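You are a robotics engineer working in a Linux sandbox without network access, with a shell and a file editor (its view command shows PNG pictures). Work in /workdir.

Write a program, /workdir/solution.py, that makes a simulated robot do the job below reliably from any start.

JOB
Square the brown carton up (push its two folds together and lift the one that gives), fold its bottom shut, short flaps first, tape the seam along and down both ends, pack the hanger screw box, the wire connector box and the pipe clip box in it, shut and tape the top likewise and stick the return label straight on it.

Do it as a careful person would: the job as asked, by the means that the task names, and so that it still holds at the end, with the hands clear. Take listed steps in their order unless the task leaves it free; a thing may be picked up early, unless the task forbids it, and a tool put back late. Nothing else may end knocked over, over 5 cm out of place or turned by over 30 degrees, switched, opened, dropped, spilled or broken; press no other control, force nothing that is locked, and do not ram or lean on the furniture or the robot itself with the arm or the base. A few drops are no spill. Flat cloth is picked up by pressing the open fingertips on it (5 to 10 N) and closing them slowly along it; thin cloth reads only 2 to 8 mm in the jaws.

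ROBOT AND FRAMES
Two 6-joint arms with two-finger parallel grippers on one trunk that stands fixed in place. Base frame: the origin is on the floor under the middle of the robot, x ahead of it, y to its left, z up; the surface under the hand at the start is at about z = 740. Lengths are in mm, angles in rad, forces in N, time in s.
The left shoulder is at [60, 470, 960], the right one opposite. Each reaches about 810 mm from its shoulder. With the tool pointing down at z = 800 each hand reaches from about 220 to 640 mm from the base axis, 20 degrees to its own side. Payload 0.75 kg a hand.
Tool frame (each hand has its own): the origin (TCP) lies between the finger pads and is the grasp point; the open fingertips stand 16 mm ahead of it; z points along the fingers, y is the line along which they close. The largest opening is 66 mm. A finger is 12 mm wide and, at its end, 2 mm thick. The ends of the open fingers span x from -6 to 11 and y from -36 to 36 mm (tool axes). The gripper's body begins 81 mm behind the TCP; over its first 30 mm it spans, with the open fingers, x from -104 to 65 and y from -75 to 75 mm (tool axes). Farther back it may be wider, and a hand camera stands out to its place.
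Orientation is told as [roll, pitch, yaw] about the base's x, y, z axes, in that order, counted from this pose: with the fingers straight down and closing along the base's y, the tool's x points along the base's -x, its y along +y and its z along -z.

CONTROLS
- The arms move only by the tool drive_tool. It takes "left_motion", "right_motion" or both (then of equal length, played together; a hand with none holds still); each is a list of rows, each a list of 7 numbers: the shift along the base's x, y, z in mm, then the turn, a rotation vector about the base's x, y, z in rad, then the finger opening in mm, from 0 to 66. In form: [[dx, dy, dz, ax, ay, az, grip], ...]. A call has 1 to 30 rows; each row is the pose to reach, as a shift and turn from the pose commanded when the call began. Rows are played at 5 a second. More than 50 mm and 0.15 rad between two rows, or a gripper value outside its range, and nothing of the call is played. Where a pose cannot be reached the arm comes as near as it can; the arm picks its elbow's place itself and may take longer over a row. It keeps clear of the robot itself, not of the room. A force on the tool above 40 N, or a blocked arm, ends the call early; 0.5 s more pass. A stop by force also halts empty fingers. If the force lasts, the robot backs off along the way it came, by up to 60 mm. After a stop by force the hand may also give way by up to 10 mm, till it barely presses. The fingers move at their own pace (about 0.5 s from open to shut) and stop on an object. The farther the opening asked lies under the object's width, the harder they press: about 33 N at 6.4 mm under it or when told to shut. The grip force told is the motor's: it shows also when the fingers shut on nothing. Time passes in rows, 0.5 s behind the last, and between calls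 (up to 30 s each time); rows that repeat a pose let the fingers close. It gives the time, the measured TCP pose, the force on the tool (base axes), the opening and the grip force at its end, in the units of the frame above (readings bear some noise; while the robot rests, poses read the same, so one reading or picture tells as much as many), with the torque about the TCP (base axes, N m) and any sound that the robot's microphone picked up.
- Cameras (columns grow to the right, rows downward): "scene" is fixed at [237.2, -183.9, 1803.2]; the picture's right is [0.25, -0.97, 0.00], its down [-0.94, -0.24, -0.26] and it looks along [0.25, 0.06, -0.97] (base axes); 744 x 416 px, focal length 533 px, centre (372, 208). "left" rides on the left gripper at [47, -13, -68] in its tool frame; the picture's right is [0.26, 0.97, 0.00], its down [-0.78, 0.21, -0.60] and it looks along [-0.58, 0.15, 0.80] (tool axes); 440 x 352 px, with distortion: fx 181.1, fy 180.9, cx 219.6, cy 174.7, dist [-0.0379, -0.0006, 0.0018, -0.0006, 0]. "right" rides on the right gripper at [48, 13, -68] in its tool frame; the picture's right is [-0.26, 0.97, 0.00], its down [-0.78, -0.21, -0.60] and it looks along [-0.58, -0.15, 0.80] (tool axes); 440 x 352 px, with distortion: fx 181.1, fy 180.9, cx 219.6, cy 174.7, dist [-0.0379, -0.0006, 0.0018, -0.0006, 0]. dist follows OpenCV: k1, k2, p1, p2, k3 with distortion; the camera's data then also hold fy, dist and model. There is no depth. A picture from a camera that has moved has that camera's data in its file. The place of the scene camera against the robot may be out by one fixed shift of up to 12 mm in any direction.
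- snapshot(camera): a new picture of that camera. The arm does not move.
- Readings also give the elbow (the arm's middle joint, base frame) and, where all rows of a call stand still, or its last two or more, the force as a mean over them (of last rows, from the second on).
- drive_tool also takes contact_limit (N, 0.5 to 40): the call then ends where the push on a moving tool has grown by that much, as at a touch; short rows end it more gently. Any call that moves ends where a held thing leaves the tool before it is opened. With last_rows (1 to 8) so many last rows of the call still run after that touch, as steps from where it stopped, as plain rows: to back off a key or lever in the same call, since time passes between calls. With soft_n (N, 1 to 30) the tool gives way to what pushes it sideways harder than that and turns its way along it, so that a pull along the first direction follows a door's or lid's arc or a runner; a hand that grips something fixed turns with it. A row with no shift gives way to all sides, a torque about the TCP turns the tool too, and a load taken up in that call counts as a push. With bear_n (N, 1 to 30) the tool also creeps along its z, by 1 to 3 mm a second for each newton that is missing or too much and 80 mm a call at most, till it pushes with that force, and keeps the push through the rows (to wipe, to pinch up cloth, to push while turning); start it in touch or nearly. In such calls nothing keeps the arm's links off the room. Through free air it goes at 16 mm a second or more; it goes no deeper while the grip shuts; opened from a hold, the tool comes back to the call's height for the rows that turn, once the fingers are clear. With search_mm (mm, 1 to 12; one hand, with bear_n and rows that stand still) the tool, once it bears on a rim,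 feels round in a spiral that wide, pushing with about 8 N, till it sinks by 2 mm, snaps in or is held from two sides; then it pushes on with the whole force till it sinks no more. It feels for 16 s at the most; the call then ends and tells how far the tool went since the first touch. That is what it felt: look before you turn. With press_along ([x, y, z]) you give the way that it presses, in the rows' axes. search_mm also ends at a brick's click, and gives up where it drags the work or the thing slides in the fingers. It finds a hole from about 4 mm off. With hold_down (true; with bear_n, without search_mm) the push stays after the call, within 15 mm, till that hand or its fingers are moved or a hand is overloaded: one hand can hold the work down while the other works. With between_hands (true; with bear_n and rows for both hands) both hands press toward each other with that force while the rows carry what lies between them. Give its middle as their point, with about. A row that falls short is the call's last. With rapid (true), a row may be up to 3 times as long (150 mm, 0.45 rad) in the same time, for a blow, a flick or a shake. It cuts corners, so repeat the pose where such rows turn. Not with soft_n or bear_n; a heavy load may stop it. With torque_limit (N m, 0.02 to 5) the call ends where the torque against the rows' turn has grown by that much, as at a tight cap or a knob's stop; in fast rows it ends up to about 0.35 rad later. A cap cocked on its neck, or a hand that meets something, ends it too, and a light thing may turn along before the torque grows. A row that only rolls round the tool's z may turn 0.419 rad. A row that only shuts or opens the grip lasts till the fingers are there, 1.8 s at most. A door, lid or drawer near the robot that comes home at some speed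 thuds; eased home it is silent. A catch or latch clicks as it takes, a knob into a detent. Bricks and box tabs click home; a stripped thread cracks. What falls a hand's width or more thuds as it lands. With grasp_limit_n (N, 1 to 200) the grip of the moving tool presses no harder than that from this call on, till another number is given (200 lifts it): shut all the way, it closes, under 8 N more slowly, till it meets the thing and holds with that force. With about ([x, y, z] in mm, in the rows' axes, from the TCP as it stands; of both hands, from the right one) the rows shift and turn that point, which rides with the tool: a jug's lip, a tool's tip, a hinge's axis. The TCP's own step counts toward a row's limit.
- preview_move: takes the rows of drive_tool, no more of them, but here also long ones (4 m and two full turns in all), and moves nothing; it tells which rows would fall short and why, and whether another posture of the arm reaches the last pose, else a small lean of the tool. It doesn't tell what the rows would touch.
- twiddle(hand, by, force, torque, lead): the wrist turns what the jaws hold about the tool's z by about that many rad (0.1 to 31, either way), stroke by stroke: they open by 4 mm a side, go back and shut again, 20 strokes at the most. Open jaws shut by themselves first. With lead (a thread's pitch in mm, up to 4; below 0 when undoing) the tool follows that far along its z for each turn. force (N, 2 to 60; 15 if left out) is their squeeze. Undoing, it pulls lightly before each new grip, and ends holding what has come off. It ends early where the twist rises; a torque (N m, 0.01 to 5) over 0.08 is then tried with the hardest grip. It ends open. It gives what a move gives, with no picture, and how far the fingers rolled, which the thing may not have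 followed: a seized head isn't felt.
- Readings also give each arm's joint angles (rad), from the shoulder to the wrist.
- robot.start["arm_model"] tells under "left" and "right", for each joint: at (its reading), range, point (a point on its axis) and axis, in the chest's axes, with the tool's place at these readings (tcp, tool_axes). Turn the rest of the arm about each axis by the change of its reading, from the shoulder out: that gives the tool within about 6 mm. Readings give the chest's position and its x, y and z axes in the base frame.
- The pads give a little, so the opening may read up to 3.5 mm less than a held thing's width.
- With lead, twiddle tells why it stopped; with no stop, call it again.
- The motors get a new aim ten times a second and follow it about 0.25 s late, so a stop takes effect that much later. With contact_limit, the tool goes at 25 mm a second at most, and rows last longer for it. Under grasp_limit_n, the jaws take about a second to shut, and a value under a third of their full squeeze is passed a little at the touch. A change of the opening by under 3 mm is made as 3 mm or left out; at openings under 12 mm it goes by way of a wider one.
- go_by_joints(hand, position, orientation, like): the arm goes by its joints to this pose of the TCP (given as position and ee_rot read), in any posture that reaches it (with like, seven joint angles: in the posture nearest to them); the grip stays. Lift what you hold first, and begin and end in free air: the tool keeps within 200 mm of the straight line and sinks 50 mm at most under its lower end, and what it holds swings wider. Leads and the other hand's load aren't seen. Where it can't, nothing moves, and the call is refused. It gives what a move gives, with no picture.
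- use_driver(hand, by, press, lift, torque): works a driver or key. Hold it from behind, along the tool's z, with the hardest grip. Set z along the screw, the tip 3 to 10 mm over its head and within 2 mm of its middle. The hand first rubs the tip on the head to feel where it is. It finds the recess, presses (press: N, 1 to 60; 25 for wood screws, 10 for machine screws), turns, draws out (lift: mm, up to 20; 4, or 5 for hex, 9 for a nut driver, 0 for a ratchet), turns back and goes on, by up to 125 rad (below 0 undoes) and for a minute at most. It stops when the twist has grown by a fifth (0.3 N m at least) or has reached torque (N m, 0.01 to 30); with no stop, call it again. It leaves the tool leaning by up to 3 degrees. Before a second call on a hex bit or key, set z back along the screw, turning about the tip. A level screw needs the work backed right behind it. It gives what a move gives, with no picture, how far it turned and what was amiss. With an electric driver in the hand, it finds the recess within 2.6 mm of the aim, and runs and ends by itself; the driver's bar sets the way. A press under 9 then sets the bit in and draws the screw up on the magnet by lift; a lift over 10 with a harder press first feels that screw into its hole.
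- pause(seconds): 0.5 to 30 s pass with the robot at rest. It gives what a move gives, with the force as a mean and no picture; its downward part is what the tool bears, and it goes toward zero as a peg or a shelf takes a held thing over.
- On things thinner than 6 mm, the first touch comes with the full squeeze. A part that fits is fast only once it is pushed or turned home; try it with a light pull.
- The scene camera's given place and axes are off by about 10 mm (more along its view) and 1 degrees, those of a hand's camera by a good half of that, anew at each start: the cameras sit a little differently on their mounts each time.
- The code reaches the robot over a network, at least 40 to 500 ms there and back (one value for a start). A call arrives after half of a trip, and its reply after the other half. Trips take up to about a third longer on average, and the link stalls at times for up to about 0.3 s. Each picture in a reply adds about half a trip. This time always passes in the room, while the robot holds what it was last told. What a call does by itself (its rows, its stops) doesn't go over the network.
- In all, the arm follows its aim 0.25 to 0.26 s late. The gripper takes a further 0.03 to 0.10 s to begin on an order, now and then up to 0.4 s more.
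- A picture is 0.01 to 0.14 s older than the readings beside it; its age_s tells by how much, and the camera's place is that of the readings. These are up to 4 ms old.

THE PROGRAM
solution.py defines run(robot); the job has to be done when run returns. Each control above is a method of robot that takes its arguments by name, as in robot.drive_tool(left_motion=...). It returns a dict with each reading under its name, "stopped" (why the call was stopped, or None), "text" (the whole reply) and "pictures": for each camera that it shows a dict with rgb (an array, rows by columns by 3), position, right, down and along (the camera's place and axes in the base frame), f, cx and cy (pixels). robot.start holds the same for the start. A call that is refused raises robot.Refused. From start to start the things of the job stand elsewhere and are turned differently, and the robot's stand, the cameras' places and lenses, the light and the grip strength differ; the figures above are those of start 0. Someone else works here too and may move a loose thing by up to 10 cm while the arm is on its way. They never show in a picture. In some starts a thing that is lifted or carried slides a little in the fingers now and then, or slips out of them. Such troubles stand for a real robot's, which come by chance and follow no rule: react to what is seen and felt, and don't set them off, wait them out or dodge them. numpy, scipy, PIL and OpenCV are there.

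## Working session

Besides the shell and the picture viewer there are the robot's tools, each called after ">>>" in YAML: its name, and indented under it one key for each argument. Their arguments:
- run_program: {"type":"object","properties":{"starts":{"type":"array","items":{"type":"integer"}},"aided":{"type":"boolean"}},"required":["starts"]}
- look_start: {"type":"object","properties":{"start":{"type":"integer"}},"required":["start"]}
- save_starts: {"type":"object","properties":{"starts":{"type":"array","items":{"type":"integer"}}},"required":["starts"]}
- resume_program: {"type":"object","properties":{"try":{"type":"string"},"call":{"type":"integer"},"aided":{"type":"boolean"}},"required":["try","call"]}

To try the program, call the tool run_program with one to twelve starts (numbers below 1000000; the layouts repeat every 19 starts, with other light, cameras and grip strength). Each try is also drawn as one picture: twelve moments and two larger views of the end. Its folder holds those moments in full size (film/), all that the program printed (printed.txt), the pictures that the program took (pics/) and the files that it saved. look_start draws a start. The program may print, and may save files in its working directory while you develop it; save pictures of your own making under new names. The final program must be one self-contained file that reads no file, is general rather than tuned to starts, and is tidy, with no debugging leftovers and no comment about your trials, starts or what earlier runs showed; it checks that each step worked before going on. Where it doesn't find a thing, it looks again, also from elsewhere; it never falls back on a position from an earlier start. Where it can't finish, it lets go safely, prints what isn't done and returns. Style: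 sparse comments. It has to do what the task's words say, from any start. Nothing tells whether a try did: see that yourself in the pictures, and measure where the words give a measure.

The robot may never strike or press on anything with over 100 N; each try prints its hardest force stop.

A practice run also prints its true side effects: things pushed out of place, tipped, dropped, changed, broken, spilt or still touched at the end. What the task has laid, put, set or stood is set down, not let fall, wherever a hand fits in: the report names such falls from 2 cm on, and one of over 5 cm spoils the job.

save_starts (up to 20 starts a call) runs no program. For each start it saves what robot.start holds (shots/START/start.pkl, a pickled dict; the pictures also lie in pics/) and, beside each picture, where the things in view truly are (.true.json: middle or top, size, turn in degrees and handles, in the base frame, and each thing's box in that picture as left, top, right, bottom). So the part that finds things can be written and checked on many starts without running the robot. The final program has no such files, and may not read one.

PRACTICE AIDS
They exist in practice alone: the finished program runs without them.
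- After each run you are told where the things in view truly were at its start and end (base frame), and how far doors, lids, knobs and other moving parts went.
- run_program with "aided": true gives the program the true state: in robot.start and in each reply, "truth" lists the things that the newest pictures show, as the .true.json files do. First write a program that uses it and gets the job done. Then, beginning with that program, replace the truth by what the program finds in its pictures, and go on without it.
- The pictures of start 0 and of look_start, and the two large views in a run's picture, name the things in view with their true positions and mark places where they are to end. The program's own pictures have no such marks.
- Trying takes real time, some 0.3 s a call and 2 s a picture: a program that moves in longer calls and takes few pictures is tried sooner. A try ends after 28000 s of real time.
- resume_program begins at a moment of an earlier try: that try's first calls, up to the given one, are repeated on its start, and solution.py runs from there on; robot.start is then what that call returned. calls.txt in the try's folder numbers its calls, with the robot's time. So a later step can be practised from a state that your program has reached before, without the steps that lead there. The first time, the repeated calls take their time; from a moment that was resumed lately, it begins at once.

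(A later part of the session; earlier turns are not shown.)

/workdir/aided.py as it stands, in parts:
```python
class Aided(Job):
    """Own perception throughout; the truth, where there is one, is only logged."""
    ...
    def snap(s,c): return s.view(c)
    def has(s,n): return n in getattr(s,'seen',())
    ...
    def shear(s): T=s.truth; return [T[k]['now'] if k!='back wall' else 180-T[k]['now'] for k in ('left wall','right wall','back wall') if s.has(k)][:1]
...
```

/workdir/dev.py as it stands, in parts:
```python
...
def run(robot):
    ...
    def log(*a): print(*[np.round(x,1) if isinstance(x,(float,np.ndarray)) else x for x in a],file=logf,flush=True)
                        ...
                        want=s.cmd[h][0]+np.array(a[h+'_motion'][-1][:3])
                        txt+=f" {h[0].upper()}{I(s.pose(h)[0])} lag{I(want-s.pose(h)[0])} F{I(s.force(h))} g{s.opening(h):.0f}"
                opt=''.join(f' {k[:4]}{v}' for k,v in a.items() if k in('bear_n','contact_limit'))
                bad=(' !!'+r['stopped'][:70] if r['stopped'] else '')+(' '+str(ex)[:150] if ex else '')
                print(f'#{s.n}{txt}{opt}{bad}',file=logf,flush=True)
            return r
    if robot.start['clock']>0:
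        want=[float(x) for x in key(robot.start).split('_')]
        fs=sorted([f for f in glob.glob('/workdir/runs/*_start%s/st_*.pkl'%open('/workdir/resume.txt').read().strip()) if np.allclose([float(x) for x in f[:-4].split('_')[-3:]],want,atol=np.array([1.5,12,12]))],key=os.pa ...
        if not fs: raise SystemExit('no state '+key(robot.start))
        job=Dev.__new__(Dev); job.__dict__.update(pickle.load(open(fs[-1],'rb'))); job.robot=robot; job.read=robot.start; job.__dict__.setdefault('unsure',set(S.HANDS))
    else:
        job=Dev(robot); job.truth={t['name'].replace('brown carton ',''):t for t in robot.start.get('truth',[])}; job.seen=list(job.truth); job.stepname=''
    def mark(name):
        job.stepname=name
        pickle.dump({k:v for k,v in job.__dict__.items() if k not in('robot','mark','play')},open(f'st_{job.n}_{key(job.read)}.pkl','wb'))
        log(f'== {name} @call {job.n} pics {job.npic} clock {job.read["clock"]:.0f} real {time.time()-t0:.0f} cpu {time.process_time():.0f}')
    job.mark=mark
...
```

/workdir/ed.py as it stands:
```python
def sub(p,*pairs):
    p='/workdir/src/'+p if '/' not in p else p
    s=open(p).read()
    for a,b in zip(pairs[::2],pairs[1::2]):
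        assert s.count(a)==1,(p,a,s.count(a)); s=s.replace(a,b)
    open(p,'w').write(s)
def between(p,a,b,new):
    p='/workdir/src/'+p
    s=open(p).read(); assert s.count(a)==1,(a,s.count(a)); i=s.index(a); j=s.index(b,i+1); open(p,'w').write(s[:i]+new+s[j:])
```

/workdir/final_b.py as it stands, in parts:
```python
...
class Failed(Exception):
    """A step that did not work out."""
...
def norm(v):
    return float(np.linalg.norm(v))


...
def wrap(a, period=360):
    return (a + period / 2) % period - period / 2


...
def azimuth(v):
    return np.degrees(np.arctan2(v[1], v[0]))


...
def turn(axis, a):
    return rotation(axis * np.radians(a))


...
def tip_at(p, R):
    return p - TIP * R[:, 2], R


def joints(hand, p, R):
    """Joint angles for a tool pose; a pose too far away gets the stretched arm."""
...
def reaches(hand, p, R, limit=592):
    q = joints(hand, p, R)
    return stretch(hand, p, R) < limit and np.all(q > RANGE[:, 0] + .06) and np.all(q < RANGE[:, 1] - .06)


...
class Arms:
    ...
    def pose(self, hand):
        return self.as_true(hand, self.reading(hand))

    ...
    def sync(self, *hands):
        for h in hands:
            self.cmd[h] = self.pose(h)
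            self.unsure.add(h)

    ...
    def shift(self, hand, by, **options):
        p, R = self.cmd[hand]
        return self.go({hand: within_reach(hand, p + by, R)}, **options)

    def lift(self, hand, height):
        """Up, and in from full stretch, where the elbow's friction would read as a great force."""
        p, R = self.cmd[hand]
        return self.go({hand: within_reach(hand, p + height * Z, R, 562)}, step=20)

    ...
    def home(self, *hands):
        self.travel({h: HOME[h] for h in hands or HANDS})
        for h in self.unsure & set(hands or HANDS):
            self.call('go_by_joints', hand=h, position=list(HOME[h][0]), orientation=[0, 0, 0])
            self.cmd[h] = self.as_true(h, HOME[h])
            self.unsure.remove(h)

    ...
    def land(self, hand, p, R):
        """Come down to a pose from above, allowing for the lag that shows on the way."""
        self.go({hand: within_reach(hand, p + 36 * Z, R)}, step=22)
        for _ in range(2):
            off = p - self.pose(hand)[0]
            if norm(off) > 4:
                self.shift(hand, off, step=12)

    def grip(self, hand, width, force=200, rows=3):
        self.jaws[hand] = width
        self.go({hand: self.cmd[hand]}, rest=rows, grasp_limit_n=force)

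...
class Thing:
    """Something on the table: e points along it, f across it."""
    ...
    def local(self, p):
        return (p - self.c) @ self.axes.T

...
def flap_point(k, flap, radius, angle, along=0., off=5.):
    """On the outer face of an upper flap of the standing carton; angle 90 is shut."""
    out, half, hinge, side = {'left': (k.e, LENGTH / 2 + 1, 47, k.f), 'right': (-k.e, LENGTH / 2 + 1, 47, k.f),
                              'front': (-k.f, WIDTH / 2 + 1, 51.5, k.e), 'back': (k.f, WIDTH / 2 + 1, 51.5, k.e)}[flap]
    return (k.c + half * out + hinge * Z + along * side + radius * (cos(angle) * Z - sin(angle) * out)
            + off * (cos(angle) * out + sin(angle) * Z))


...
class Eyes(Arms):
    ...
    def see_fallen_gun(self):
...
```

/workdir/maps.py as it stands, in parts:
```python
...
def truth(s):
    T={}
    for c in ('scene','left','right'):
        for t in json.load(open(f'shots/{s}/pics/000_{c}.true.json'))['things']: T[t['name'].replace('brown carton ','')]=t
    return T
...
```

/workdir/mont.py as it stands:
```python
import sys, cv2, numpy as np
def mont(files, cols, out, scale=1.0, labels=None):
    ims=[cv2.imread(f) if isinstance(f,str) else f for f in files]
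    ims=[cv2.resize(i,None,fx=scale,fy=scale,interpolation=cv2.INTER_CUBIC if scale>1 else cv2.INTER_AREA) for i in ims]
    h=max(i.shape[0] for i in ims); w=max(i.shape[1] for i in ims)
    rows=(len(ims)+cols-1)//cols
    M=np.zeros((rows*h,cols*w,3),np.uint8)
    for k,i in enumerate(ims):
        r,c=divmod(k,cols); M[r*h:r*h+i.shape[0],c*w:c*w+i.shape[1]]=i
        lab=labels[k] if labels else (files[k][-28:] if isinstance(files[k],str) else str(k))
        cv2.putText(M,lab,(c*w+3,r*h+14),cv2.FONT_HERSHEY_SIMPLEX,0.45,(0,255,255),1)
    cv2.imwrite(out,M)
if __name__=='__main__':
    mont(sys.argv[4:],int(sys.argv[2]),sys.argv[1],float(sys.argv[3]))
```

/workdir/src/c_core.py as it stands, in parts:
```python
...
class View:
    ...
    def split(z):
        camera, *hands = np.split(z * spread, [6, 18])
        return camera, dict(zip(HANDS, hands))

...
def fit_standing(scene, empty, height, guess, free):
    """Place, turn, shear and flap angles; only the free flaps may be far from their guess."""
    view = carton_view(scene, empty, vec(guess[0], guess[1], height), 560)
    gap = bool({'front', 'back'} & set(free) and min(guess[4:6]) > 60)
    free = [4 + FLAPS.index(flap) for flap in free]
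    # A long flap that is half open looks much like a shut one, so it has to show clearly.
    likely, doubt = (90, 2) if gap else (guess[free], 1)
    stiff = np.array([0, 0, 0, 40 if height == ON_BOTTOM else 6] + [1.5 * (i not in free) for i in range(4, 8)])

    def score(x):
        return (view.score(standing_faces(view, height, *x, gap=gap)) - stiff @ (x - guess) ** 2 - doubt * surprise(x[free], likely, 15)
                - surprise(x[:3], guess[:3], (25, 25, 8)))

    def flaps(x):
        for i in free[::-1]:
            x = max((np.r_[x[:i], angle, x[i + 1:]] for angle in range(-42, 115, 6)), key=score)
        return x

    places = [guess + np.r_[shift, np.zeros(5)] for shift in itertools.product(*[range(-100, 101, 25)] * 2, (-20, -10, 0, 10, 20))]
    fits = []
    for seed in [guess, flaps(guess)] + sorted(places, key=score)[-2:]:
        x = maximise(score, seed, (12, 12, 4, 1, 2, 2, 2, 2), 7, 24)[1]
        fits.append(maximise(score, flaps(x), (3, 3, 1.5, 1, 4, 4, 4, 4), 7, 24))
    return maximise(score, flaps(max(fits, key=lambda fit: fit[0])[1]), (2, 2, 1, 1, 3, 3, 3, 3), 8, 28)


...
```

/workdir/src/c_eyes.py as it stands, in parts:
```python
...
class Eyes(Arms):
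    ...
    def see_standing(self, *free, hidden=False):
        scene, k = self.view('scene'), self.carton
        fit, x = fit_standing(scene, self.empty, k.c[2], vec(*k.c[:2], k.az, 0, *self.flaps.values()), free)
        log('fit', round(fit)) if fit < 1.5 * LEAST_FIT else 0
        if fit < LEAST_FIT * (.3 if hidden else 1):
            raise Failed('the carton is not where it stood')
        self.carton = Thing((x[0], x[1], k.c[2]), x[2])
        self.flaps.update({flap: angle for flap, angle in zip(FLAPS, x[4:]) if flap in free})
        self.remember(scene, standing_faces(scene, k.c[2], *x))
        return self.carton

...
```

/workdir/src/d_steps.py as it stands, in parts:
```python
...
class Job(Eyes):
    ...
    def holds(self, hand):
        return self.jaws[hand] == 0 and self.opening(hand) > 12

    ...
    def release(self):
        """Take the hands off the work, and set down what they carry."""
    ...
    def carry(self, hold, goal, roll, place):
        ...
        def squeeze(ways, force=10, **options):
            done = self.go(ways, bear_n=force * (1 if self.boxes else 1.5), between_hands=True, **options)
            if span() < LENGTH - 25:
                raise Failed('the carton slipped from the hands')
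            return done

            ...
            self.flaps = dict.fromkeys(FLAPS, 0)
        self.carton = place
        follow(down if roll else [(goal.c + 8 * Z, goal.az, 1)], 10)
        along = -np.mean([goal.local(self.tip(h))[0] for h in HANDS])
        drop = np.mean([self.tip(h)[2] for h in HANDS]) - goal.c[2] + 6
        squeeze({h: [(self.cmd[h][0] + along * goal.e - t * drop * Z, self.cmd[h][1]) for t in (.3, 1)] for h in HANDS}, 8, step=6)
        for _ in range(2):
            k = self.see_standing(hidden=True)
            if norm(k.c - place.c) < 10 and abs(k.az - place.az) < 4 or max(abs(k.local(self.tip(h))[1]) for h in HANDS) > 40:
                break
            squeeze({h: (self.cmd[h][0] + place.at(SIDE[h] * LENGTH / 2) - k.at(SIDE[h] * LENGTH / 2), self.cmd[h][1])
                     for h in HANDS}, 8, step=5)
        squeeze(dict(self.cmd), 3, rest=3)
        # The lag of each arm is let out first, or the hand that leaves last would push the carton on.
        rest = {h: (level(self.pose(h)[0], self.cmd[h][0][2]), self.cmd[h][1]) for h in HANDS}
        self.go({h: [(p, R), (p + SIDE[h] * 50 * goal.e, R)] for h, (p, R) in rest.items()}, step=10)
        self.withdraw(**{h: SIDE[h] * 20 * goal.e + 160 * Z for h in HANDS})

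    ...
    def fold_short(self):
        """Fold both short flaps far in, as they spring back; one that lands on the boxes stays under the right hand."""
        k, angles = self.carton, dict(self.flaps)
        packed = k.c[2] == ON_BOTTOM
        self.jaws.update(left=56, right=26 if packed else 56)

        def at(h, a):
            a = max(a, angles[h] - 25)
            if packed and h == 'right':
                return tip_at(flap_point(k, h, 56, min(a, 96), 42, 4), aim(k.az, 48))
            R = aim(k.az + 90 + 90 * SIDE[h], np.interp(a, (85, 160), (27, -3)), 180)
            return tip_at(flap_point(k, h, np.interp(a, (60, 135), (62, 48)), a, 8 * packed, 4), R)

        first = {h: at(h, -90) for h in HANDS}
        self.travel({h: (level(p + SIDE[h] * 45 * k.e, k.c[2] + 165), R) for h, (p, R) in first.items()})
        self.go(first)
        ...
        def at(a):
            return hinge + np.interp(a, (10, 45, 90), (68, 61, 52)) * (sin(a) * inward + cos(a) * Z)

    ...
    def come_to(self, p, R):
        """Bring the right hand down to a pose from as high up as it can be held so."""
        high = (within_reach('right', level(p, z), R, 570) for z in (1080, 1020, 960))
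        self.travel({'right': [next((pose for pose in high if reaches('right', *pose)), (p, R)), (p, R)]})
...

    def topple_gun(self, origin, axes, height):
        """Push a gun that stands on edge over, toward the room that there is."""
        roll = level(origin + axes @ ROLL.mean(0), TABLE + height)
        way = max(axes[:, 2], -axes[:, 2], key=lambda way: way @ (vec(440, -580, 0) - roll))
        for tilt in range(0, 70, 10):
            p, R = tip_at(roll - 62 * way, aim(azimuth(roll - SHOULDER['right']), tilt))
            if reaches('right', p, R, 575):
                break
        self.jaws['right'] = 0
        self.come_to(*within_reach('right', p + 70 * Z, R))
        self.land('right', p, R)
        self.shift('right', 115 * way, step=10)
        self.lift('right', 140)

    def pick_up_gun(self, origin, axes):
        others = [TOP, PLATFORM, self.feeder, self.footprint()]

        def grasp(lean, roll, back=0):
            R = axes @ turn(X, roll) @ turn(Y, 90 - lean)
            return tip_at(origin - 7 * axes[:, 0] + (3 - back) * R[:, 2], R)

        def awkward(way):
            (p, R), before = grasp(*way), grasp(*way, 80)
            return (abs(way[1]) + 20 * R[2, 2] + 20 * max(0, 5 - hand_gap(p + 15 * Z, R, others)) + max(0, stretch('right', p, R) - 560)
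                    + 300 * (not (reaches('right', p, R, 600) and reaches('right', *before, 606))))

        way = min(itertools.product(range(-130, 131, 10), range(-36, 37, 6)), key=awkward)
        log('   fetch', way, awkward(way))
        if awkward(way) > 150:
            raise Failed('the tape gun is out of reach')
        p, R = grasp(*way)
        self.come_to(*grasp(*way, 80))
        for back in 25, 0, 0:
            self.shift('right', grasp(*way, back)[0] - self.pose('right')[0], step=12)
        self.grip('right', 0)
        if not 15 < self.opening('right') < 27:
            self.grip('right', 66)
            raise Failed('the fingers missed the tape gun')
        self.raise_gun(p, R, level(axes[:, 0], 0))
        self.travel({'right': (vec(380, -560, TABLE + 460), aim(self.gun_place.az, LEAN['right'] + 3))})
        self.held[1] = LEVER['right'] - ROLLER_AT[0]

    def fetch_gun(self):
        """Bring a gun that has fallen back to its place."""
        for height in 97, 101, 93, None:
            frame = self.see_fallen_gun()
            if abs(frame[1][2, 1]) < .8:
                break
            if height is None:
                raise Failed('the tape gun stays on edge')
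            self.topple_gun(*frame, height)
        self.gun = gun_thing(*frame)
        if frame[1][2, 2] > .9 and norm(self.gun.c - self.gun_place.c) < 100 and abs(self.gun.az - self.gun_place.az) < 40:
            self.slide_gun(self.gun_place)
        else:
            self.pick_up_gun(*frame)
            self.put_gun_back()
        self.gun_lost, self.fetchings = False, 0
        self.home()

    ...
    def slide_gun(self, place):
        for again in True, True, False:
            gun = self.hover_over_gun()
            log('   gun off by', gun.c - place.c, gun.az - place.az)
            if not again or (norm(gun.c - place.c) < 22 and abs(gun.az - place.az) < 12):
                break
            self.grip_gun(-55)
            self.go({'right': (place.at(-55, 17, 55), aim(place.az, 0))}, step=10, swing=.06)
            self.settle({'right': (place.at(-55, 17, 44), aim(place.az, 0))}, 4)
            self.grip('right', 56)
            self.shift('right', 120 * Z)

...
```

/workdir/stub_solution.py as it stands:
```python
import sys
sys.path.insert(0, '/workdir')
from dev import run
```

```bash
cd /workdir; cat > /tmp/e1.py <<'E'
from ed import *
s=open('dev.py').read()
s=s.replace("        if not fs: raise SystemExit","        if len(open('/workdir/resume.txt').read().split())>1: fs=glob.glob('/workdir/runs/'+open('/workdir/resume.txt').read().split()[1])\n        if not fs: raise SystemExit")
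s=s.replace("open('/workdir/resume.txt').read().strip()","open('/workdir/resume.txt').read().split()[0]")
open('dev.py','w').write(s)
sub('src/c_eyes.py',"        self.carton = Thing((x[0], x[1], k.c[2]), x[2])\n        self.flaps.update({flap","        self.carton, self.skew = Thing((x[0], x[1], k.c[2]), x[2]), x[3]\n        self.flaps.update({flap")
sub('src/c_core.py',"40 if height == ON_BOTTOM else 6]","40 if height == ON_BOTTOM else 2.5]")
E
PYTHONPATH=.:$PYTHONPATH python3 /tmp/e1.py; sed -n '/^class Eyes/,/def view/p' src/c_eyes.py; echo "1020 147_start1020/st_166_*" > resume.txt; cp stub_solution.py solution.py
cat > cfg.py <<'E'
exec(open('/workdir/aided.py').read())
def frame(s):
    s.snap('scene'); T={n:s.truth[n] for n in s.seen}; e=[];f=[];a={}
    for n,t in T.items():
        if n.endswith('bottom flap') and 'axis' in t:
            (e if n.split()[0] in('front','back') else f).append(wrap(azimuth(t['axis'])-45,180)+45); a[n[0]]=round(t['now'])
            if n.split()[0] in('left','right'): a[n[0]+'x']=round(t['pivot'][0])
    log('   TRUE e',np.round(e,1),'f',np.round(f,1),a,s.shear(),'tips',I(s.tip('left')[:2]),I(s.tip('right')[:2]),'yaw',[round(wrap(azimuth(s.pose(h)[1][:,1]),180)) for h in HANDS])
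go0=Aided.go
def go(s,ways,**o):
    r=go0(s,ways,**o)
    if getattr(s,'spy',0) and len(ways)==2 and s.spy<11: s.spy+=1; frame(s)
    return r
Aided.go=go
def main(s):
    s.watch=0; s.sync(*HANDS); s.home(); s.see_standing(*HANDS); log('skew',s.skew); frame(s); s.spy=1
    s.fold_short(); frame(s)
E
```

```text
class Eyes(Arms):
    """Finds the things and keeps track of them."""

    def __init__(self, robot):
        super().__init__(robot)
        self.camera = self.edges = None
        self.boxes, self.flaps, self.wall_angle = {}, dict.fromkeys(FLAPS, 0), 2

    def view(self, camera):
```

>>> resume_program:
  try: "146_start1020"
  call: 178
  aided: true

```text
start 1020: the program ran to its end; ended at 467 s after 40 calls; force stops 0; side effects: none; picture: runs/149_start1020/film.png
truly, at the start (base frame, mm): brown carton middle [450.0, -238.0, 742.0], turned -85.0 degrees; hanger screw box middle [342.0, 116.0, 760.0], turned 77.0 degrees; brown carton inside top [406.0, -242.0, 828.0], turned -85.0 degrees; wire connector box middle [474.0, 124.0, 760.0], turned 95.0 degrees; pipe clip box middle [354.0, -37.0, 758.0], turned 9.0 degrees; return label middle [605.0, 19.0, 815.0], turned -66.0 degrees; brown carton left bottom flap middle [357.0, -211.0, 749.0], turned to 0.0 degrees (shut 90.0, open 0.0); brown carton front bottom flap middle [357.0, -246.0, 742.0], turned to 0.0 degrees (shut 90.0, open 0.0); brown carton left wall middle [447.0, -203.0, 749.0], turned to 2.0 degrees (shut 90.0, open 0.0); brown carton back bottom flap middle [372.0, -415.0, 752.0], turned to 0.0 degrees (shut 90.0, open 0.0); brown carton left top flap middle [536.0, -195.0, 749.0], turned to 0.0 degrees (shut 90.0, open 0.0); label feeder middle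 [628.0, 29.0, 777.0], turned -66.0 degrees; brown carton back wall middle [465.0, -407.0, 752.0], turned to 178.0 degrees (shut 90.0, open 0.0); brown carton front top flap middle [543.0, -229.0, 742.0], turned to 0.0 degrees (shut 90.0, open 0.0); brown carton back top flap middle [559.0, -399.0, 752.0], turned to 0.0 degrees (shut 90.0, open 0.0)
truly, at the end (base frame, mm): brown carton middle [341.0, -176.0, 876.0], turned -20.0 degrees; hanger screw box middle [403.0, 357.0, 760.0], turned -180.0 degrees; brown carton inside top [371.0, -94.0, 921.0], turned -20.0 degrees; wire connector box middle [521.0, 329.0, 760.0], turned -179.0 degrees; pipe clip box middle [510.0, 239.0, 758.0], turned -89.0 degrees; return label middle [605.0, 19.0, 815.0], turned -66.0 degrees; brown carton front bottom flap middle [341.0, -176.0, 970.0], turned to -1.1 degrees (shut 90.0, open 0.0); red tape gun middle [527.0, -689.0, 769.0], turned 3.0 degrees
truly, parts that move: brown carton left bottom flap turns from 90 (shut) to 0 (open) degrees: 0 at the start, -0.2 to 12.4 on the way, 1.3 at the end; brown carton front bottom flap turns from 90 (shut) to 0 (open) degrees: 0 at the start, -7.4 to 1.3 on the way, -1.1 at the end; brown carton left wall turns from 90 (shut) to 0 (open) degrees: 2 at the start, 2 to 135 on the way, 55.6 at the end; brown carton back bottom flap turns from 90 (shut) to 0 (open) degrees: 0 at the start, -7.6 to 1.1 on the way, -1 at the end; brown carton left top flap turns from 90 (shut) to 0 (open) degrees: 0 at the start, -0.2 to 0 on the way, -0.2 at the end; brown carton back wall turns from 90 (shut) to 0 (open) degrees: 178 at the start, 45 to 178 on the way, 124.4 at the end; brown carton front top flap turns from 90 (shut) to 0 (open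) degrees: 0 at the start, -1.2 to 1.9 on the way, -0.9 at the end; brown carton back top flap turns from 90 (shut) to 0 (open) degrees: 0 at the start, -1 to 1.7 on the way, 0.8 at the end
```

```bash
cd /workdir; cut -c1-170 runs/149_start1020/log.txt | head -34
```

```text
#167 L(291,470,1089) lag(-1,-1,2) F(7,0,5) g60 R(258,-570,1090) lag(2,0,1) F(6,-2,5) g60
  standing (399,-61,875) 95 moved (-0,-0) err ? l*-2 r*-1 f0 b0 []
skew -5.0
   TRUE e [] f [0. 0.] {'r': 0, 'rx': 414, 'l': 0, 'lx': 390} [] tips (294,482) (250,-570) yaw [85, 88]
#172 L(379,147,1032) lag(7,8,18) F(-6,4,-3) g56 R(413,-268,1034) lag(1,9,9) F(-10,-4,-3) g56
   TRUE e [95.8 95.8] f [0. 0.] {'l': 0, 'lx': 390, 'r': 0, 'rx': 414, 'f': 1, 'b': 0} [84.0] tips (380,140) (412,-261) yaw [5, 5]
#174 L(380,103,981) lag(8,-3,8) F(-9,7,-1) g56 R(412,-223,987) lag(1,3,3) F(2,0,4) g56
   TRUE e [95.8 95.8] f [0. 0.] {'r': 0, 'rx': 414, 'l': 0, 'lx': 390, 'f': 1, 'b': 0} [84.0] tips (380,96) (411,-216) yaw [5, 5]
#176 L(387,98,988) lag(4,-3,10) F(-7,7,-2) g56 R(411,-220,986) lag(3,4,7) F(-6,-3,0) g56
   TRUE e [95.8 95.8] f [0. 0.] {'r': 0, 'rx': 414, 'l': 0, 'lx': 390, 'f': 1, 'b': 0} [84.0] tips (387,90) (411,-213) yaw [5, 5]
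#178 L(387,97,989) lag(2,-2,11) F(-5,4,-3) g56 R(413,-219,989) lag(3,4,8) F(-9,-3,-1) g56
   TRUE e [95.8 95.8] f [0. 0.] {'r': 0, 'rx': 414, 'l': 0, 'lx': 390, 'b': 0, 'f': 1} [84.0] tips (388,90) (413,-212) yaw [5, 5]
#180 L(385,83,989) lag(2,-4,8) F(-10,8,-3) g56 R(411,-205,990) lag(1,4,7) F(-10,-6,-2) g56
   TRUE e [96.3 96.3] f [0. 0.] {'r': 0, 'rx': 415, 'l': 0, 'lx': 390, 'f': 1, 'b': 0} [84.0] tips (385,76) (410,-197) yaw [5, 5]
#182 L(387,76,990) lag(0,-6,8) F(-9,9,-3) g56 R(409,-197,992) lag(1,6,7) F(-8,-6,-3) g56
   TRUE e [101.5 101.5] f [5.7 5.7] {'l': 3, 'lx': 379, 'r': 4, 'rx': 427, 'f': 1, 'b': 0} [83.9] tips (387,69) (408,-190) yaw [5, 5]
#184 L(390,69,989) lag(-5,-9,9) F(-8,12,-3) g56 R(409,-191,991) lag(-1,10,7) F(-8,-8,-1) g56
   TRUE e [102.1 102.1] f [5.7 5.7] {'l': 10, 'lx': 377, 'r': 9, 'rx': 428, 'f': 1, 'b': 0} [83.2] tips (391,62) (408,-184) yaw [5, 5]
#186 L(382,54,988) lag(-0,-5,9) F(-10,11,-3) g56 R(406,-179,989) lag(-2,10,8) F(-9,-7,-2) g56
   TRUE e [126.1 126.1] f [4.6 4.6] {'l': 7, 'lx': 325, 'r': 7, 'rx': 468, 'b': -2, 'f': -2} [58.4] tips (383,47) (405,-172) yaw [4, 5]
#188 L(384,47,985) lag(2,-6,9) F(-10,13,0) g56 R(409,-174,987) lag(-7,15,6) F(-6,-9,0) g56
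   TRUE e [127.7 127.7] f [1.1 1.1] {'l': 9, 'lx': 326, 'r': 9, 'rx': 472, 'f': -4, 'b': -4} [53.3] tips (385,40) (409,-167) yaw [4, 4]
#190 L(387,37,982) lag(3,-6,5) F(-13,15,2) g55 R(413,-166,983) lag(-16,23,4) F(-4,-12,2) g55
   TRUE e [129.3 129.3] f [-5.1 -5.1] {'l': 12, 'lx': 326, 'r': 13, 'rx': 478, 'b': -8, 'f': -7} [45.5] tips (387,30) (412,-159) yaw [3, 3]
#192 L(392,26,968) lag(-1,-6,9) F(-9,11,-3) g56 R(389,-129,976) lag(-2,6,2) F(-8,-8,2) g56
#193 L(387,15,953) lag(2,-5,10) F(-8,9,-1) g56 R(398,-130,961) lag(2,1,2) F(-2,-1,7) g56
#194 L(391,11,942) lag(1,-2,4) F(2,-1,4) g56 R(403,-132,945) lag(2,0,1) F(0,-0,6) g56
#195 L(391,10,938) lag(-1,0,-9) F(-8,11,12) g56 R(405,-134,933) lag(0,1,-4) F(-11,-9,9) g56
#196 L(392,10,939) lag(-0,7,-24) F(-9,8,17) g56 R(405,-133,933) lag(1,-6,-18) F(-13,-9,20) g55
#197 L(393,21,929) lag(1,8,-25) F(-9,11,18) g56 R(406,-140,922) lag(4,-12,-18) F(-6,-2,20) g56
#198 L(394,28,931) lag(0,11,-36) F(-15,16,23) g56 R(409,-148,924) lag(6,-18,-29) F(-18,-10,27) g56
#199 L(395,31,931) lag(0,18,-39) F(8,-12,35) g56 R(409,-152,921) lag(10,-28,-29) F(-9,2,32) g56
#201 L(392,13,938) lag(6,-0,27) F(12,-12,-0) g56 R(407,-136,943) lag(1,-1,20) F(8,5,-2) g56
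#202 L(390,60,1014) lag(-5,2,-5) F(10,-10,2) g56 R(410,-183,1012) lag(1,-3,1) F(2,0,-5) g56
```

```bash
cd /workdir; cat > /tmp/e1.py <<'E'
from ed import *
sub('src/d_steps.py',
"""        k, angles = self.carton, dict(self.flaps)
        packed = k.c[2] == ON_BOTTOM
        self.jaws.update(left=56, right=26 if packed else 56)
""","""        k, angles = self.carton, dict(self.flaps)
        packed = k.c[2] == ON_BOTTOM
        skew = 0 if packed else self.skew
        k = Thing(k.c, k.az + skew)
        self.jaws.update(left=56, right=26 if packed else 56)
""",
"""            return tip_at(flap_point(k, h, np.interp(a, (60, 135), (62, 48)), a, 8 * packed, 4), R)
""","""            # Out of square the flaps would jam, so the fingers draw the ends in line as they begin to push.
            beside = 8 * packed + SIDE[h] * LENGTH / 2 * sin(skew) * np.interp(a, (-4, 12), (1, -.3))
            return tip_at(flap_point(k, h, np.interp(a, (60, 135), (62, 48)), a, beside, 4), R)
""")
sub('src/c_eyes.py',"self.boxes, self.flaps, self.wall_angle = {}, dict.fromkeys(FLAPS, 0), 2","self.boxes, self.flaps, self.wall_angle, self.skew = {}, dict.fromkeys(FLAPS, 0), 2, 0")
E
PYTHONPATH=.:$PYTHONPATH python3 /tmp/e1.py
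```

```text
(no output)
```

>>> resume_program:
  try: "146_start1020"
  call: 178
  aided: true

```text
start 1020: the program ran to its end; ended at 470 s after 41 calls; force stops 0; side effects: none; picture: runs/150_start1020/film.png
truly, at the start (base frame, mm): brown carton middle [450.0, -238.0, 742.0], turned -85.0 degrees; hanger screw box middle [342.0, 116.0, 760.0], turned 77.0 degrees; brown carton inside top [406.0, -242.0, 828.0], turned -85.0 degrees; wire connector box middle [474.0, 124.0, 760.0], turned 95.0 degrees; pipe clip box middle [354.0, -37.0, 758.0], turned 9.0 degrees; return label middle [605.0, 19.0, 815.0], turned -66.0 degrees; brown carton left bottom flap middle [357.0, -211.0, 749.0], turned to 0.0 degrees (shut 90.0, open 0.0); brown carton front bottom flap middle [357.0, -246.0, 742.0], turned to 0.0 degrees (shut 90.0, open 0.0); brown carton left wall middle [447.0, -203.0, 749.0], turned to 2.0 degrees (shut 90.0, open 0.0); brown carton back bottom flap middle [372.0, -415.0, 752.0], turned to 0.0 degrees (shut 90.0, open 0.0); brown carton left top flap middle [536.0, -195.0, 749.0], turned to 0.0 degrees (shut 90.0, open 0.0); label feeder middle [628.0, 29.0, 777.0], turned -66.0 degrees; brown carton back wall middle [465.0, -407.0, 752.0], turned to 178.0 degrees (shut 90.0, open 0.0); brown carton front top flap middle [543.0, -229.0, 742.0], turned to 0.0 degrees (shut 90.0, open 0.0); brown carton back top flap middle [559.0, -399.0, 752.0], turned to 0.0 degrees (shut 90.0, open 0.0)
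truly, at the end (base frame, mm): brown carton middle [311.0, -63.0, 876.0], turned -86.0 degrees; hanger screw box middle [403.0, 357.0, 760.0], turned -180.0 degrees; brown carton inside top [398.0, -57.0, 921.0], turned -86.0 degrees; wire connector box middle [521.0, 329.0, 760.0], turned -179.0 degrees; pipe clip box middle [510.0, 239.0, 758.0], turned -89.0 degrees; return label middle [605.0, 19.0, 815.0], turned -66.0 degrees; red tape gun middle [527.0, -689.0, 769.0], turned 3.0 degrees
truly, parts that move: brown carton left bottom flap turns from 90 (shut) to 0 (open) degrees: 0 at the start, -0.2 to 163.5 on the way, 104 at the end; brown carton front bottom flap turns from 90 (shut) to 0 (open) degrees: 0 at the start, -5.3 to 0.7 on the way, -1.4 at the end; brown carton left wall turns from 90 (shut) to 0 (open) degrees: 2 at the start, 2 to 87.7 on the way, 87.7 at the end; brown carton back bottom flap turns from 90 (shut) to 0 (open) degrees: 0 at the start, -5.1 to 0.1 on the way, -1.4 at the end; brown carton left top flap turns from 90 (shut) to 0 (open) degrees: 0 at the start, -0.2 to 0 on the way, -0.2 at the end; brown carton back wall turns from 90 (shut) to 0 (open) degrees: 178 at the start, 92.3 to 178 on the way, 92.3 at the end; brown carton front top flap turns from 90 (shut) to 0 (open) degrees: 0 at the start, 0 to 4.9 on the way, 0.6 at the end; brown carton back top flap turns from 90 (shut) to 0 (open) degrees: 0 at the start, -0.9 to 1.5 on the way, 1 at the end
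```

```bash
cd /workdir; cut -c1-170 runs/150_start1020/log.txt | sed -n '2,30p'
```

```text
  standing (399,-62,875) 95 moved (-1,-2) err ? l*-2 r*1 f0 b0 []
skew -4.5
   TRUE e [] f [0. 0.] {'r': 0, 'rx': 414, 'l': 0, 'lx': 390} [] tips (293,482) (250,-570) yaw [85, 88]
#172 L(387,146,1032) lag(6,8,19) F(-7,6,-3) g56 R(406,-268,1033) lag(1,8,11) F(-8,-3,-3) g56
   TRUE e [95.8 95.8] f [0. 0.] {'l': 0, 'lx': 390, 'r': 0, 'rx': 414, 'f': 1, 'b': 0} [84.0] tips (386,139) (406,-261) yaw [0, 1]
#174 L(385,100,986) lag(5,-1,4) F(-2,2,1) g56 R(409,-223,987) lag(-0,3,4) F(1,-1,4) g56
   TRUE e [95.8 95.8] f [0. 0.] {'l': 0, 'lx': 390, 'r': 0, 'rx': 414, 'f': 1, 'b': 0} [84.0] tips (385,93) (409,-216) yaw [0, 1]
#176 L(387,99,984) lag(4,-4,9) F(-8,7,-2) g56 R(409,-220,987) lag(1,3,8) F(-0,-1,2) g56
   TRUE e [95.8 95.8] f [0. 0.] {'r': 0, 'rx': 414, 'l': 0, 'lx': 390, 'f': 1, 'b': 0} [84.0] tips (386,92) (409,-213) yaw [0, 0]
#178 L(388,97,987) lag(4,-3,11) F(-7,5,-2) g56 R(409,-219,987) lag(1,3,12) F(0,0,-0) g56
   TRUE e [95.8 95.8] f [0. 0.] {'r': 0, 'rx': 414, 'l': 0, 'lx': 390, 'f': 1, 'b': 0} [84.0] tips (388,90) (409,-212) yaw [1, 0]
#180 L(386,82,989) lag(2,-4,8) F(-10,7,-3) g56 R(408,-206,990) lag(1,3,7) F(-10,-5,-2) g56
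   TRUE e [95.8 95.8] f [0. 0.] {'l': 0, 'lx': 390, 'r': 0, 'rx': 414, 'f': 1, 'b': 0} [84.0] tips (386,75) (408,-199) yaw [1, 0]
#182 L(391,76,990) lag(-0,-6,8) F(-9,9,-4) g56 R(404,-199,991) lag(1,6,8) F(-8,-6,-3) g56
   TRUE e [96.9 96.9] f [0.6 0.6] {'l': 3, 'lx': 387, 'r': 3, 'rx': 416, 'f': 1, 'b': 0} [84.0] tips (391,69) (404,-192) yaw [1, 0]
#184 L(399,69,990) lag(-5,-10,9) F(-9,12,-3) g56 R(401,-193,991) lag(-4,9,7) F(1,-4,1) g56
   TRUE e [96.9 96.9] f [1.1 1.1] {'l': 10, 'lx': 387, 'r': 10, 'rx': 416, 'b': 0, 'f': 1} [84.0] tips (399,62) (401,-186) yaw [1, 0]
#186 L(402,60,988) lag(-9,-14,9) F(-10,15,-2) g56 R(397,-185,990) lag(-6,14,7) F(-1,-6,3) g56
   TRUE e [96.9 96.9] f [1.1 1.1] {'l': 18, 'lx': 387, 'r': 17, 'rx': 416, 'b': 0, 'f': 0} [84.0] tips (402,53) (397,-178) yaw [1, 0]
#188 L(401,48,985) lag(-12,-15,9) F(-10,15,-2) g56 R(394,-172,986) lag(-7,16,7) F(-6,-11,0) g56
   TRUE e [96.9 96.9] f [1.1 1.1] {'l': 31, 'lx': 386, 'r': 30, 'rx': 415, 'f': -1, 'b': -1} [84.0] tips (401,41) (394,-165) yaw [1, 0]
#190 L(400,38,979) lag(-14,-19,9) F(-10,16,-1) g56 R(394,-162,980) lag(-9,18,8) F(-7,-13,-0) g56
   TRUE e [96.9 96.9] f [1.1 1.1] {'l': 43, 'lx': 385, 'r': 41, 'rx': 415, 'f': -3, 'b': -2} [83.9] tips (400,31) (394,-155) yaw [1, 0]
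#192 L(401,25,971) lag(-19,-19,7) F(-9,17,-1) g56 R(394,-151,971) lag(-12,20,7) F(-7,-14,1) g56
#193 L(403,18,960) lag(-23,-22,2) F(-6,17,6) g56 R(395,-139,963) lag(-14,18,-0) F(-0,-8,11) g56
#194 L(389,0,947) lag(-14,-10,-1) F(4,0,8) g56 R(389,-126,947) lag(-9,8,-1) F(2,-3,9) g56
#195 L(383,-1,926) lag(1,0,2) F(-8,8,0) g56 R(384,-125,927) lag(3,0,2) F(-8,-6,2) g56
#196 L(391,10,910) lag(9,7,4) F(-11,8,-1) g56 R(389,-136,913) lag(8,-5,2) F(-8,-3,1) g56
#197 L(401,28,899) lag(7,4,5) F(-11,10,-0) g56 R(396,-152,902) lag(6,-3,2) F(-8,-4,1) g56
```

```bash
cd /workdir; cat > /tmp/e1.py <<'E'
from ed import *
sub('src/d_steps.py',
"""            if norm(k.c - place.c) < 10 and abs(k.az - place.az) < 4 or max(abs(k.local(self.tip(h))[1]) for h in HANDS) > 40:
                break
            squeeze({h: (self.cmd[h][0] + place.at(SIDE[h] * LENGTH / 2) - k.at(SIDE[h] * LENGTH / 2), self.cmd[h][1])
""","""            placed = norm(k.c - place.c) < 10 and abs(k.az - place.az) < 4 and abs(self.skew) < 4
            if placed or max(abs(k.local(self.tip(h))[1]) for h in HANDS) > 40:
                break
            square = Thing(place.c, place.az + self.skew / 2)
            squeeze({h: (self.cmd[h][0] + square.at(SIDE[h] * LENGTH / 2) - k.at(SIDE[h] * LENGTH / 2), self.cmd[h][1])
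""",
"""        skew = 0 if packed else self.skew
""","""        skew = 0 if packed else self.skew - 1
""")
E
PYTHONPATH=.:$PYTHONPATH python3 /tmp/e1.py; ls runs/147_start1021/st_* | tail -4; echo "1021 147_start1021/st_748_*" > resume.txt
cat > cfg.py <<'E'
exec(open('/workdir/aided.py').read())
def tg(s,tag=''):
    for c in 'right','scene':
        s.snap(c)
        if s.has('red tape gun'): t=s.truth['red tape gun']; log('  TRUE',tag,c,t['centre'],t['handles'],t.get('tilt'),t.get('yaw')); break
def main(s):
    s.skew=0; log(s.read['text'][:900]); s.sync(*HANDS); s.jaws['right']=0; tg(s); s.snap('scene')
    s.grip('right',0,15,4); log(s.read['text'][:300]); tg(s)
E
```

```text
runs/147_start1021/st_748_1481.3_292_274.pkl
runs/147_start1021/st_762_1511.7_291_268.pkl
runs/147_start1021/st_768_1523.8_291_265.pkl
runs/147_start1021/st_76_157.9_296_266.pkl
```

>>> resume_program:
  try: "146_start1021"
  call: 813
  aided: true

```text
start 1021: the program ran to its end; ended at 1609 s after 4 calls; force stops 0; side effects: none; picture: runs/151_start1021/film.png
truly, at the start (base frame, mm): brown carton middle [449.0, -262.0, 742.0], turned -104.0 degrees; hanger screw box middle [351.0, 96.0, 760.0], turned -93.0 degrees; brown carton inside top [406.0, -251.0, 828.0], turned -104.0 degrees; wire connector box middle [475.0, 209.0, 760.0], turned 83.0 degrees; pipe clip box middle [372.0, -27.0, 758.0], turned -175.0 degrees; return label middle [509.0, -2.0, 815.0], turned -59.0 degrees; brown carton left bottom flap middle [370.0, -205.0, 749.0], turned to 0.0 degrees (shut 90.0, open 0.0); brown carton front bottom flap middle [358.0, -238.0, 742.0], turned to 0.0 degrees (shut 90.0, open 0.0); brown carton left wall middle [457.0, -228.0,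 749.0], turned to 2.0 degrees (shut 90.0, open 0.0); brown carton back bottom flap middle [315.0, -403.0, 752.0], turned to 0.0 degrees (shut 90.0, open 0.0); label feeder middle [531.0, 11.0, 777.0], turned -59.0 degrees; brown carton left top flap middle [545.0, -250.0, 749.0], turned to 0.0 degrees (shut 90.0, open 0.0); brown carton back wall middle [406.0, -426.0, 752.0], turned to 178.0 degrees (shut 90.0, open 0.0); brown carton front top flap middle [540.0, -285.0, 742.0], turned to 0.0 degrees (shut 90.0, open 0.0); brown carton back top flap middle [497.0, -450.0, 752.0], turned to 0.0 degrees (shut 90.0, open 0.0)
truly, at the end (base frame, mm): brown carton middle [433.0, -17.0, 792.0], turned -83.0 degrees; hanger screw box middle [356.0, -70.0, 807.0], turned -83.0 degrees; brown carton inside top [346.0, -27.0, 748.0], turned -83.0 degrees; wire connector box middle [358.0, -104.0, 767.0], turned 97.0 degrees; pipe clip box middle [350.0, -21.0, 764.0], turned 97.0 degrees; return label middle [509.0, -2.0, 815.0], turned -59.0 degrees; red tape gun middle [423.0, -573.0, 789.0], turned 12.0 degrees
truly, parts that move: brown carton left bottom flap turns from 90 (shut) to 0 (open) degrees: 0 at the start, -0.2 to 161.2 on the way, 89.7 at the end; brown carton front bottom flap turns from 90 (shut) to 0 (open) degrees: 0 at the start, -0.3 to 90.5 on the way, 90 at the end; brown carton left wall turns from 90 (shut) to 0 (open) degrees: 2 at the start, 2 to 135 on the way, 88.7 at the end; brown carton back bottom flap turns from 90 (shut) to 0 (open) degrees: 0 at the start, 0 to 90.5 on the way, 90 at the end; brown carton left top flap turns from 90 (shut) to 0 (open) degrees: 0 at the start, -1.6 to 162.8 on the way, 97.2 at the end; brown carton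 back wall turns from 90 (shut) to 0 (open) degrees: 178 at the start, 45 to 178 on the way, 91.3 at the end; brown carton front top flap turns from 90 (shut) to 0 (open) degrees: 0 at the start, -43.1 to 90.3 on the way, 90.3 at the end; brown carton back top flap turns from 90 (shut) to 0 (open) degrees: 0 at the start, -2.3 to 90.6 on the way, 90.3 at the end
```

```bash
cd /workdir; cut -c1-420 runs/151_start1021/log.txt; ls runs/151_start1021/p; python3 mont.py v/b.png 2 1.2 runs/151_start1021/p/*.png
```

```text
clock: 1605.7
left_position: [290.8, 470.0, 1086.2]
left_ee_rot: [0.002, 0.018, -0.002]
left_ft_force: [1.3, 0.0, 2.1]
left_ft_torque: [0.01, 0.21, 0.01]
left_opening: 66.0
left_gripper_force: 0.0
left_joint angles: [0.002, -0.408, 0.0, 1.89, -0.002, 1.679, 0.0]
left_elbow: [-5.0, 469.9, 1258.9]
right_position: [512.6, -660.3, 1013.2]
right_ee_rot: [-0.113, -0.929, 0.085]
right_ft_force: [2.3, -3.0, 2.1]
right_ft_torque: [0.05, 0.11, 0.23]
right_opening: 0.0
right_gripper_force: 25.7
right_joint angles: [-0.555, 0.038, 0.0, 1.962, 0.997, 0.473, -1.34]
right_elbow: [121.0, -508.1, 1257.0]
right joints allow a turn about the tool's z of: [4.363, -1.745]
chest position: [0.1, 0.0, 959.9]
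chest axes: [[1.0, 0.0, 0.0], [0.0, 1.0, 0.0], [0.0, 0.0, 1.0]]
stopped in row 8 (right hand): the held thing left the tool; the commanded pose is now the measured one
  TRUE  right [423.0, -573.0, 789.0] [[332.0, -592.0, 772.0]] 90 12.0
#751 R(507,-667,1016) lag(1,0,1) F(0,-2,0) g0
clock: 1608.9
left_position: [290.9, 470.1, 1086.0]
left_ee_rot: [0.002, 0.018, -0.002]
left_ft_force: [1.1, -1.6, 1.1]
left_mean force: [0.79, -0.56, 1.66]
left_ft_torque: [0.05, 0.19, 0.0]
left_opening: 66.0
left_gripper_force: 0.0
left_joint angles: [0.002, -0.408, 0.0, 1.89, -0.002, 1.677, 0.0]

  TRUE  right [423.0, -573.0, 789.0] [[332.0, -592.0, 772.0]] 90 12.0
== end @call 752 pics 137 clock 1609 real 4 cpu 2
0749_right.pkl
0749_right.png
0750_scene.pkl
0750_scene.png
0752_right.pkl
0752_right.png
```

```bash
cd /workdir; grep -n "^HANDLE" src/*.py; cat > /tmp/e1.py <<'E'
from ed import *
between('d_steps.py',"    def topple_gun(","    def pick_up_gun(",
'''    def tip_gun_over(self, origin, axes):
        """Take a gun that stands on edge by its handle and roll it onto its side."""
        def at(style, roll, up=0):
            R = turn(np.cross(axes[:, 2], Z), roll) @ aim(azimuth(axes[:, 0]), *style)
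            return tip_at(origin + up * Z + 9 * R[:, 2], R)

        def awkward(style):
            poses = at(style, 0, 70), at(style, 0), at(style, 50)
            return abs(style[0] - 15) + sum(5 * abs(joints('right', *pose)[5]) + 100 * (not reaches('right', *pose)) for pose in poses)

        style = min(itertools.product(range(-30, 61, 15), (0, 180)), key=awkward)
        self.come_to(*at(style, 0, 70))
        self.land('right', *at(style, 0))
        self.grip('right', 0)
        if self.holds('right'):
            self.go({'right': [at(style, 15, 12), at(style, 52, 18)]}, swing=.08)
        self.grip('right', 60)
        self.shift('right', -70 * self.cmd['right'][1][:, 2], step=15)
        self.lift('right', 100)

''')
sub('src/d_steps.py',
"""        for height in 97, 101, 93, None:
            frame = self.see_fallen_gun()
            if abs(frame[1][2, 1]) < .8:
                break
            if height is None:
                raise Failed('the tape gun stays on edge')
            self.topple_gun(*frame, height)
""","""        for again in True, True, False:
            frame = self.see_fallen_gun()
            if abs(frame[1][2, 1]) < .8:
                break
            if not again:
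                raise Failed('the tape gun stays on edge')
            self.tip_gun_over(*frame)
""")
E
PYTHONPATH=.:$PYTHONPATH python3 /tmp/e1.py; sed -n '/def come_to/,/def pick_up_gun/p' src/d_steps.py
cat > cfg.py <<'E'
exec(open('/workdir/aided.py').read())
orig=Aided.see_fallen_gun
def sfg(s):
    try: o,A=orig(s)
    finally: t=s.truth['red tape gun']; log('   truth',t['handles'],t['centre'],t.get('tilt'),s.has('red tape gun'))
    log('   found',o,o+A@vec(93,17,0),A[2]); return o,A
Aided.see_fallen_gun=sfg
def main(s):
    s.skew=0; s.watch=0; s.sync(*HANDS); s.jaws['right']=0; s.release(); s.fetch_gun(); log('FETCHED',s.gun_place.c,s.gun_place.az)
E
```

```text
src/c_core.py:261:HANDLE = np.array(list(itertools.product((-62, 62), (-11, 11), (-15, 15))), float)
    def come_to(self, p, R):
        """Bring the right hand down to a pose from as high up as it can be held so."""
        high = (within_reach('right', level(p, z), R, 570) for z in (1080, 1020, 960))
        self.travel({'right': [next((pose for pose in high if reaches('right', *pose)), (p, R)), (p, R)]})
        self.settle({'right': (p, R)}, 4)

    def tip_gun_over(self, origin, axes):
        """Take a gun that stands on edge by its handle and roll it onto its side."""
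        def at(style, roll, up=0):
            R = turn(np.cross(axes[:, 2], Z), roll) @ aim(azimuth(axes[:, 0]), *style)
            return tip_at(origin + up * Z + 9 * R[:, 2], R)

        def awkward(style):
            poses = at(style, 0, 70), at(style, 0), at(style, 50)
            return abs(style[0] - 15) + sum(5 * abs(joints('right', *pose)[5]) + 100 * (not reaches('right', *pose)) for pose in poses)

        style = min(itertools.product(range(-30, 61, 15), (0, 180)), key=awkward)
        self.come_to(*at(style, 0, 70))
        self.land('right', *at(style, 0))
        self.grip('right', 0)
        if self.holds('right'):
            self.go({'right': [at(style, 15, 12), at(style, 52, 18)]}, swing=.08)
        self.grip('right', 60)
        self.shift('right', -70 * self.cmd['right'][1][:, 2], step=15)
        self.lift('right', 100)

    def pick_up_gun(self, origin, axes):
```

>>> resume_program:
  try: "146_start1021"
  call: 813
  aided: true

```text
start 1021: the program ran to its end; ended at 1645 s after 23 calls; force stops 2, the hardest at 57 N; side effects: none; picture: runs/152_start1021/film.png
truly, at the start (base frame, mm): brown carton middle [449.0, -262.0, 742.0], turned -104.0 degrees; hanger screw box middle [351.0, 96.0, 760.0], turned -93.0 degrees; brown carton inside top [406.0, -251.0, 828.0], turned -104.0 degrees; wire connector box middle [475.0, 209.0, 760.0], turned 83.0 degrees; pipe clip box middle [372.0, -27.0, 758.0], turned -175.0 degrees; return label middle [509.0, -2.0, 815.0], turned -59.0 degrees; brown carton left bottom flap middle [370.0, -205.0, 749.0], turned to 0.0 degrees (shut 90.0, open 0.0); brown carton front bottom flap middle [358.0, -238.0, 742.0], turned to 0.0 degrees (shut 90.0, open 0.0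); brown carton left wall middle [457.0, -228.0, 749.0], turned to 2.0 degrees (shut 90.0, open 0.0); brown carton back bottom flap middle [315.0, -403.0, 752.0], turned to 0.0 degrees (shut 90.0, open 0.0); label feeder middle [531.0, 11.0, 777.0], turned -59.0 degrees; brown carton left top flap middle [545.0, -250.0, 749.0], turned to 0.0 degrees (shut 90.0, open 0.0); brown carton back wall middle [406.0, -426.0, 752.0], turned to 178.0 degrees (shut 90.0, open 0.0); brown carton front top flap middle [540.0, -285.0, 742.0], turned to 0.0 degrees (shut 90.0, open 0.0); brown carton back top flap middle [497.0, -450.0, 752.0], turned to 0.0 degrees (shut 90.0, open 0.0)
truly, at the end (base frame, mm): brown carton middle [433.0, -17.0, 792.0], turned -83.0 degrees; return label middle [509.0, -2.0, 815.0], turned -59.0 degrees; red tape gun middle [432.0, -650.0, 789.0], turned -90.0 degrees
truly, parts that move: brown carton left bottom flap turns from 90 (shut) to 0 (open) degrees: 0 at the start, 0 to 0 on the way, 0 at the end; brown carton front bottom flap turns from 90 (shut) to 0 (open) degrees: 0 at the start, 0 to 0 on the way, 0 at the end; brown carton left wall turns from 90 (shut) to 0 (open) degrees: 2 at the start, 2 to 2 on the way, 2 at the end; brown carton back bottom flap turns from 90 (shut) to 0 (open) degrees: 0 at the start, 0 to 0 on the way, 0 at the end; brown carton left top flap turns from 90 (shut) to 0 (open) degrees: 0 at the start, 0 to 0 on the way, 0 at the end; brown carton back wall turns from 90 (shut) to 0 (open) degrees: 178 at the start, 178 to 178 on the way, 178 at the end; brown carton front top flap turns from 90 (shut) to 0 (open) degrees: 0 at the start, 0 to 0 on the way, 0 at the end; brown carton back top flap turns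 from 90 (shut) to 0 (open) degrees: 0 at the start, 0 to 0 on the way, 0 at the end
```

```bash
cd /workdir; cut -c1-220 runs/152_start1021/log.txt
```

```text
#749 R(509,-668,1118) lag(-2,-2,25) F(6,-4,-1) g22
#750 L(289,465,1087) lag(1,1,-0) F(-0,-1,-1) g66
#751 L(290,470,1090) lag(0,0,1) F(5,0,3) g66
== back @call 752 pics 134 clock 1611 real 7 cpu 1
#753 R(509,-669,1122) lag(-4,2,18) F(3,-2,-2) g22
#754 R(509,-669,1123) lag(-4,2,17) F(4,-3,-2) g22
   held share 0.78 [52.1 15.1  0.2 -8.6]
#757 R(512,-671,1080) lag(-6,4,15) F(14,-8,-0) g22
#758 R(508,-668,1021) lag(-2,3,-3) F(0,0,1) g22
#759 R(508,-669,1019) lag(-1,1,1) F(-2,2,0) g22
#760 R(408,-679,907) lag(-25,7,-74) F(-4,2,1) g65 !!stopped in row 18 (right hand): the force on the tool passed its limit
#761 R(414,-683,901) lag(-40,23,-119) F(-0,-1,5) g64 !!stopped in row 9 (right hand): the force on the tool passed its limit 
#762 R(415,-686,904) lag(-1,3,-3) F(-3,1,3) g60
#763 R(415,-683,971) lag(-2,-4,51) F(3,-0,2) g54 !!stopped in row 3 (right hand): the held thing left the tool; the comma
#764 R(376,-665,907) lag(-1,-1,-10) F(1,-1,4) g54
   share 0.00 [ -30. -314.   42.]
#766 R(338,-637,1035) lag(-2,-6,5) F(0,-1,-6) g66
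   share 0.00 [ -30. -314.   42.]
#768 R(342,-500,1042) lag(2,2,-0) F(8,-0,5) g66
   share 0.00 [ -30. -314.   42.]
#770 R(336,-778,1040) lag(1,-3,-3) F(-8,8,-5) g66
   share 0.00 [ -30. -314.   42.]
Traceback (most recent call last):
  File "/workdir/dev.py", line 58, in run
    try: S.main(job)
         ~~~~~~^^^^^
  File "cfg", line 9, in main
  File "/workdir/src/d_steps.py", line 70, in release
    self.put_gun_back()
    ~~~~~~~~~~~~~~~~~^^
  File "/workdir/src/d_steps.py", line 1043, in put_gun_back
    self.slide_gun(gun)
    ~~~~~~~~~~~~~~^^^^^
  File "/workdir/src/d_steps.py", line 1048, in slide_gun
    gun = self.hover_over_gun()
  File "/workdir/src/d_steps.py", line 761, in hover_over_gun
    self.gun = find_gun(self.view('right')) or self.see_gun()
                                               ~~~~~~~~~~~~^^
  File "/workdir/src/c_eyes.py", line 125, in see_gun
    raise Failed('the tape gun is not to be seen')
sol.Failed: the tape gun is not to be seen

== end @call 771 pics 140 clock 1645 real 49 cpu 4
```

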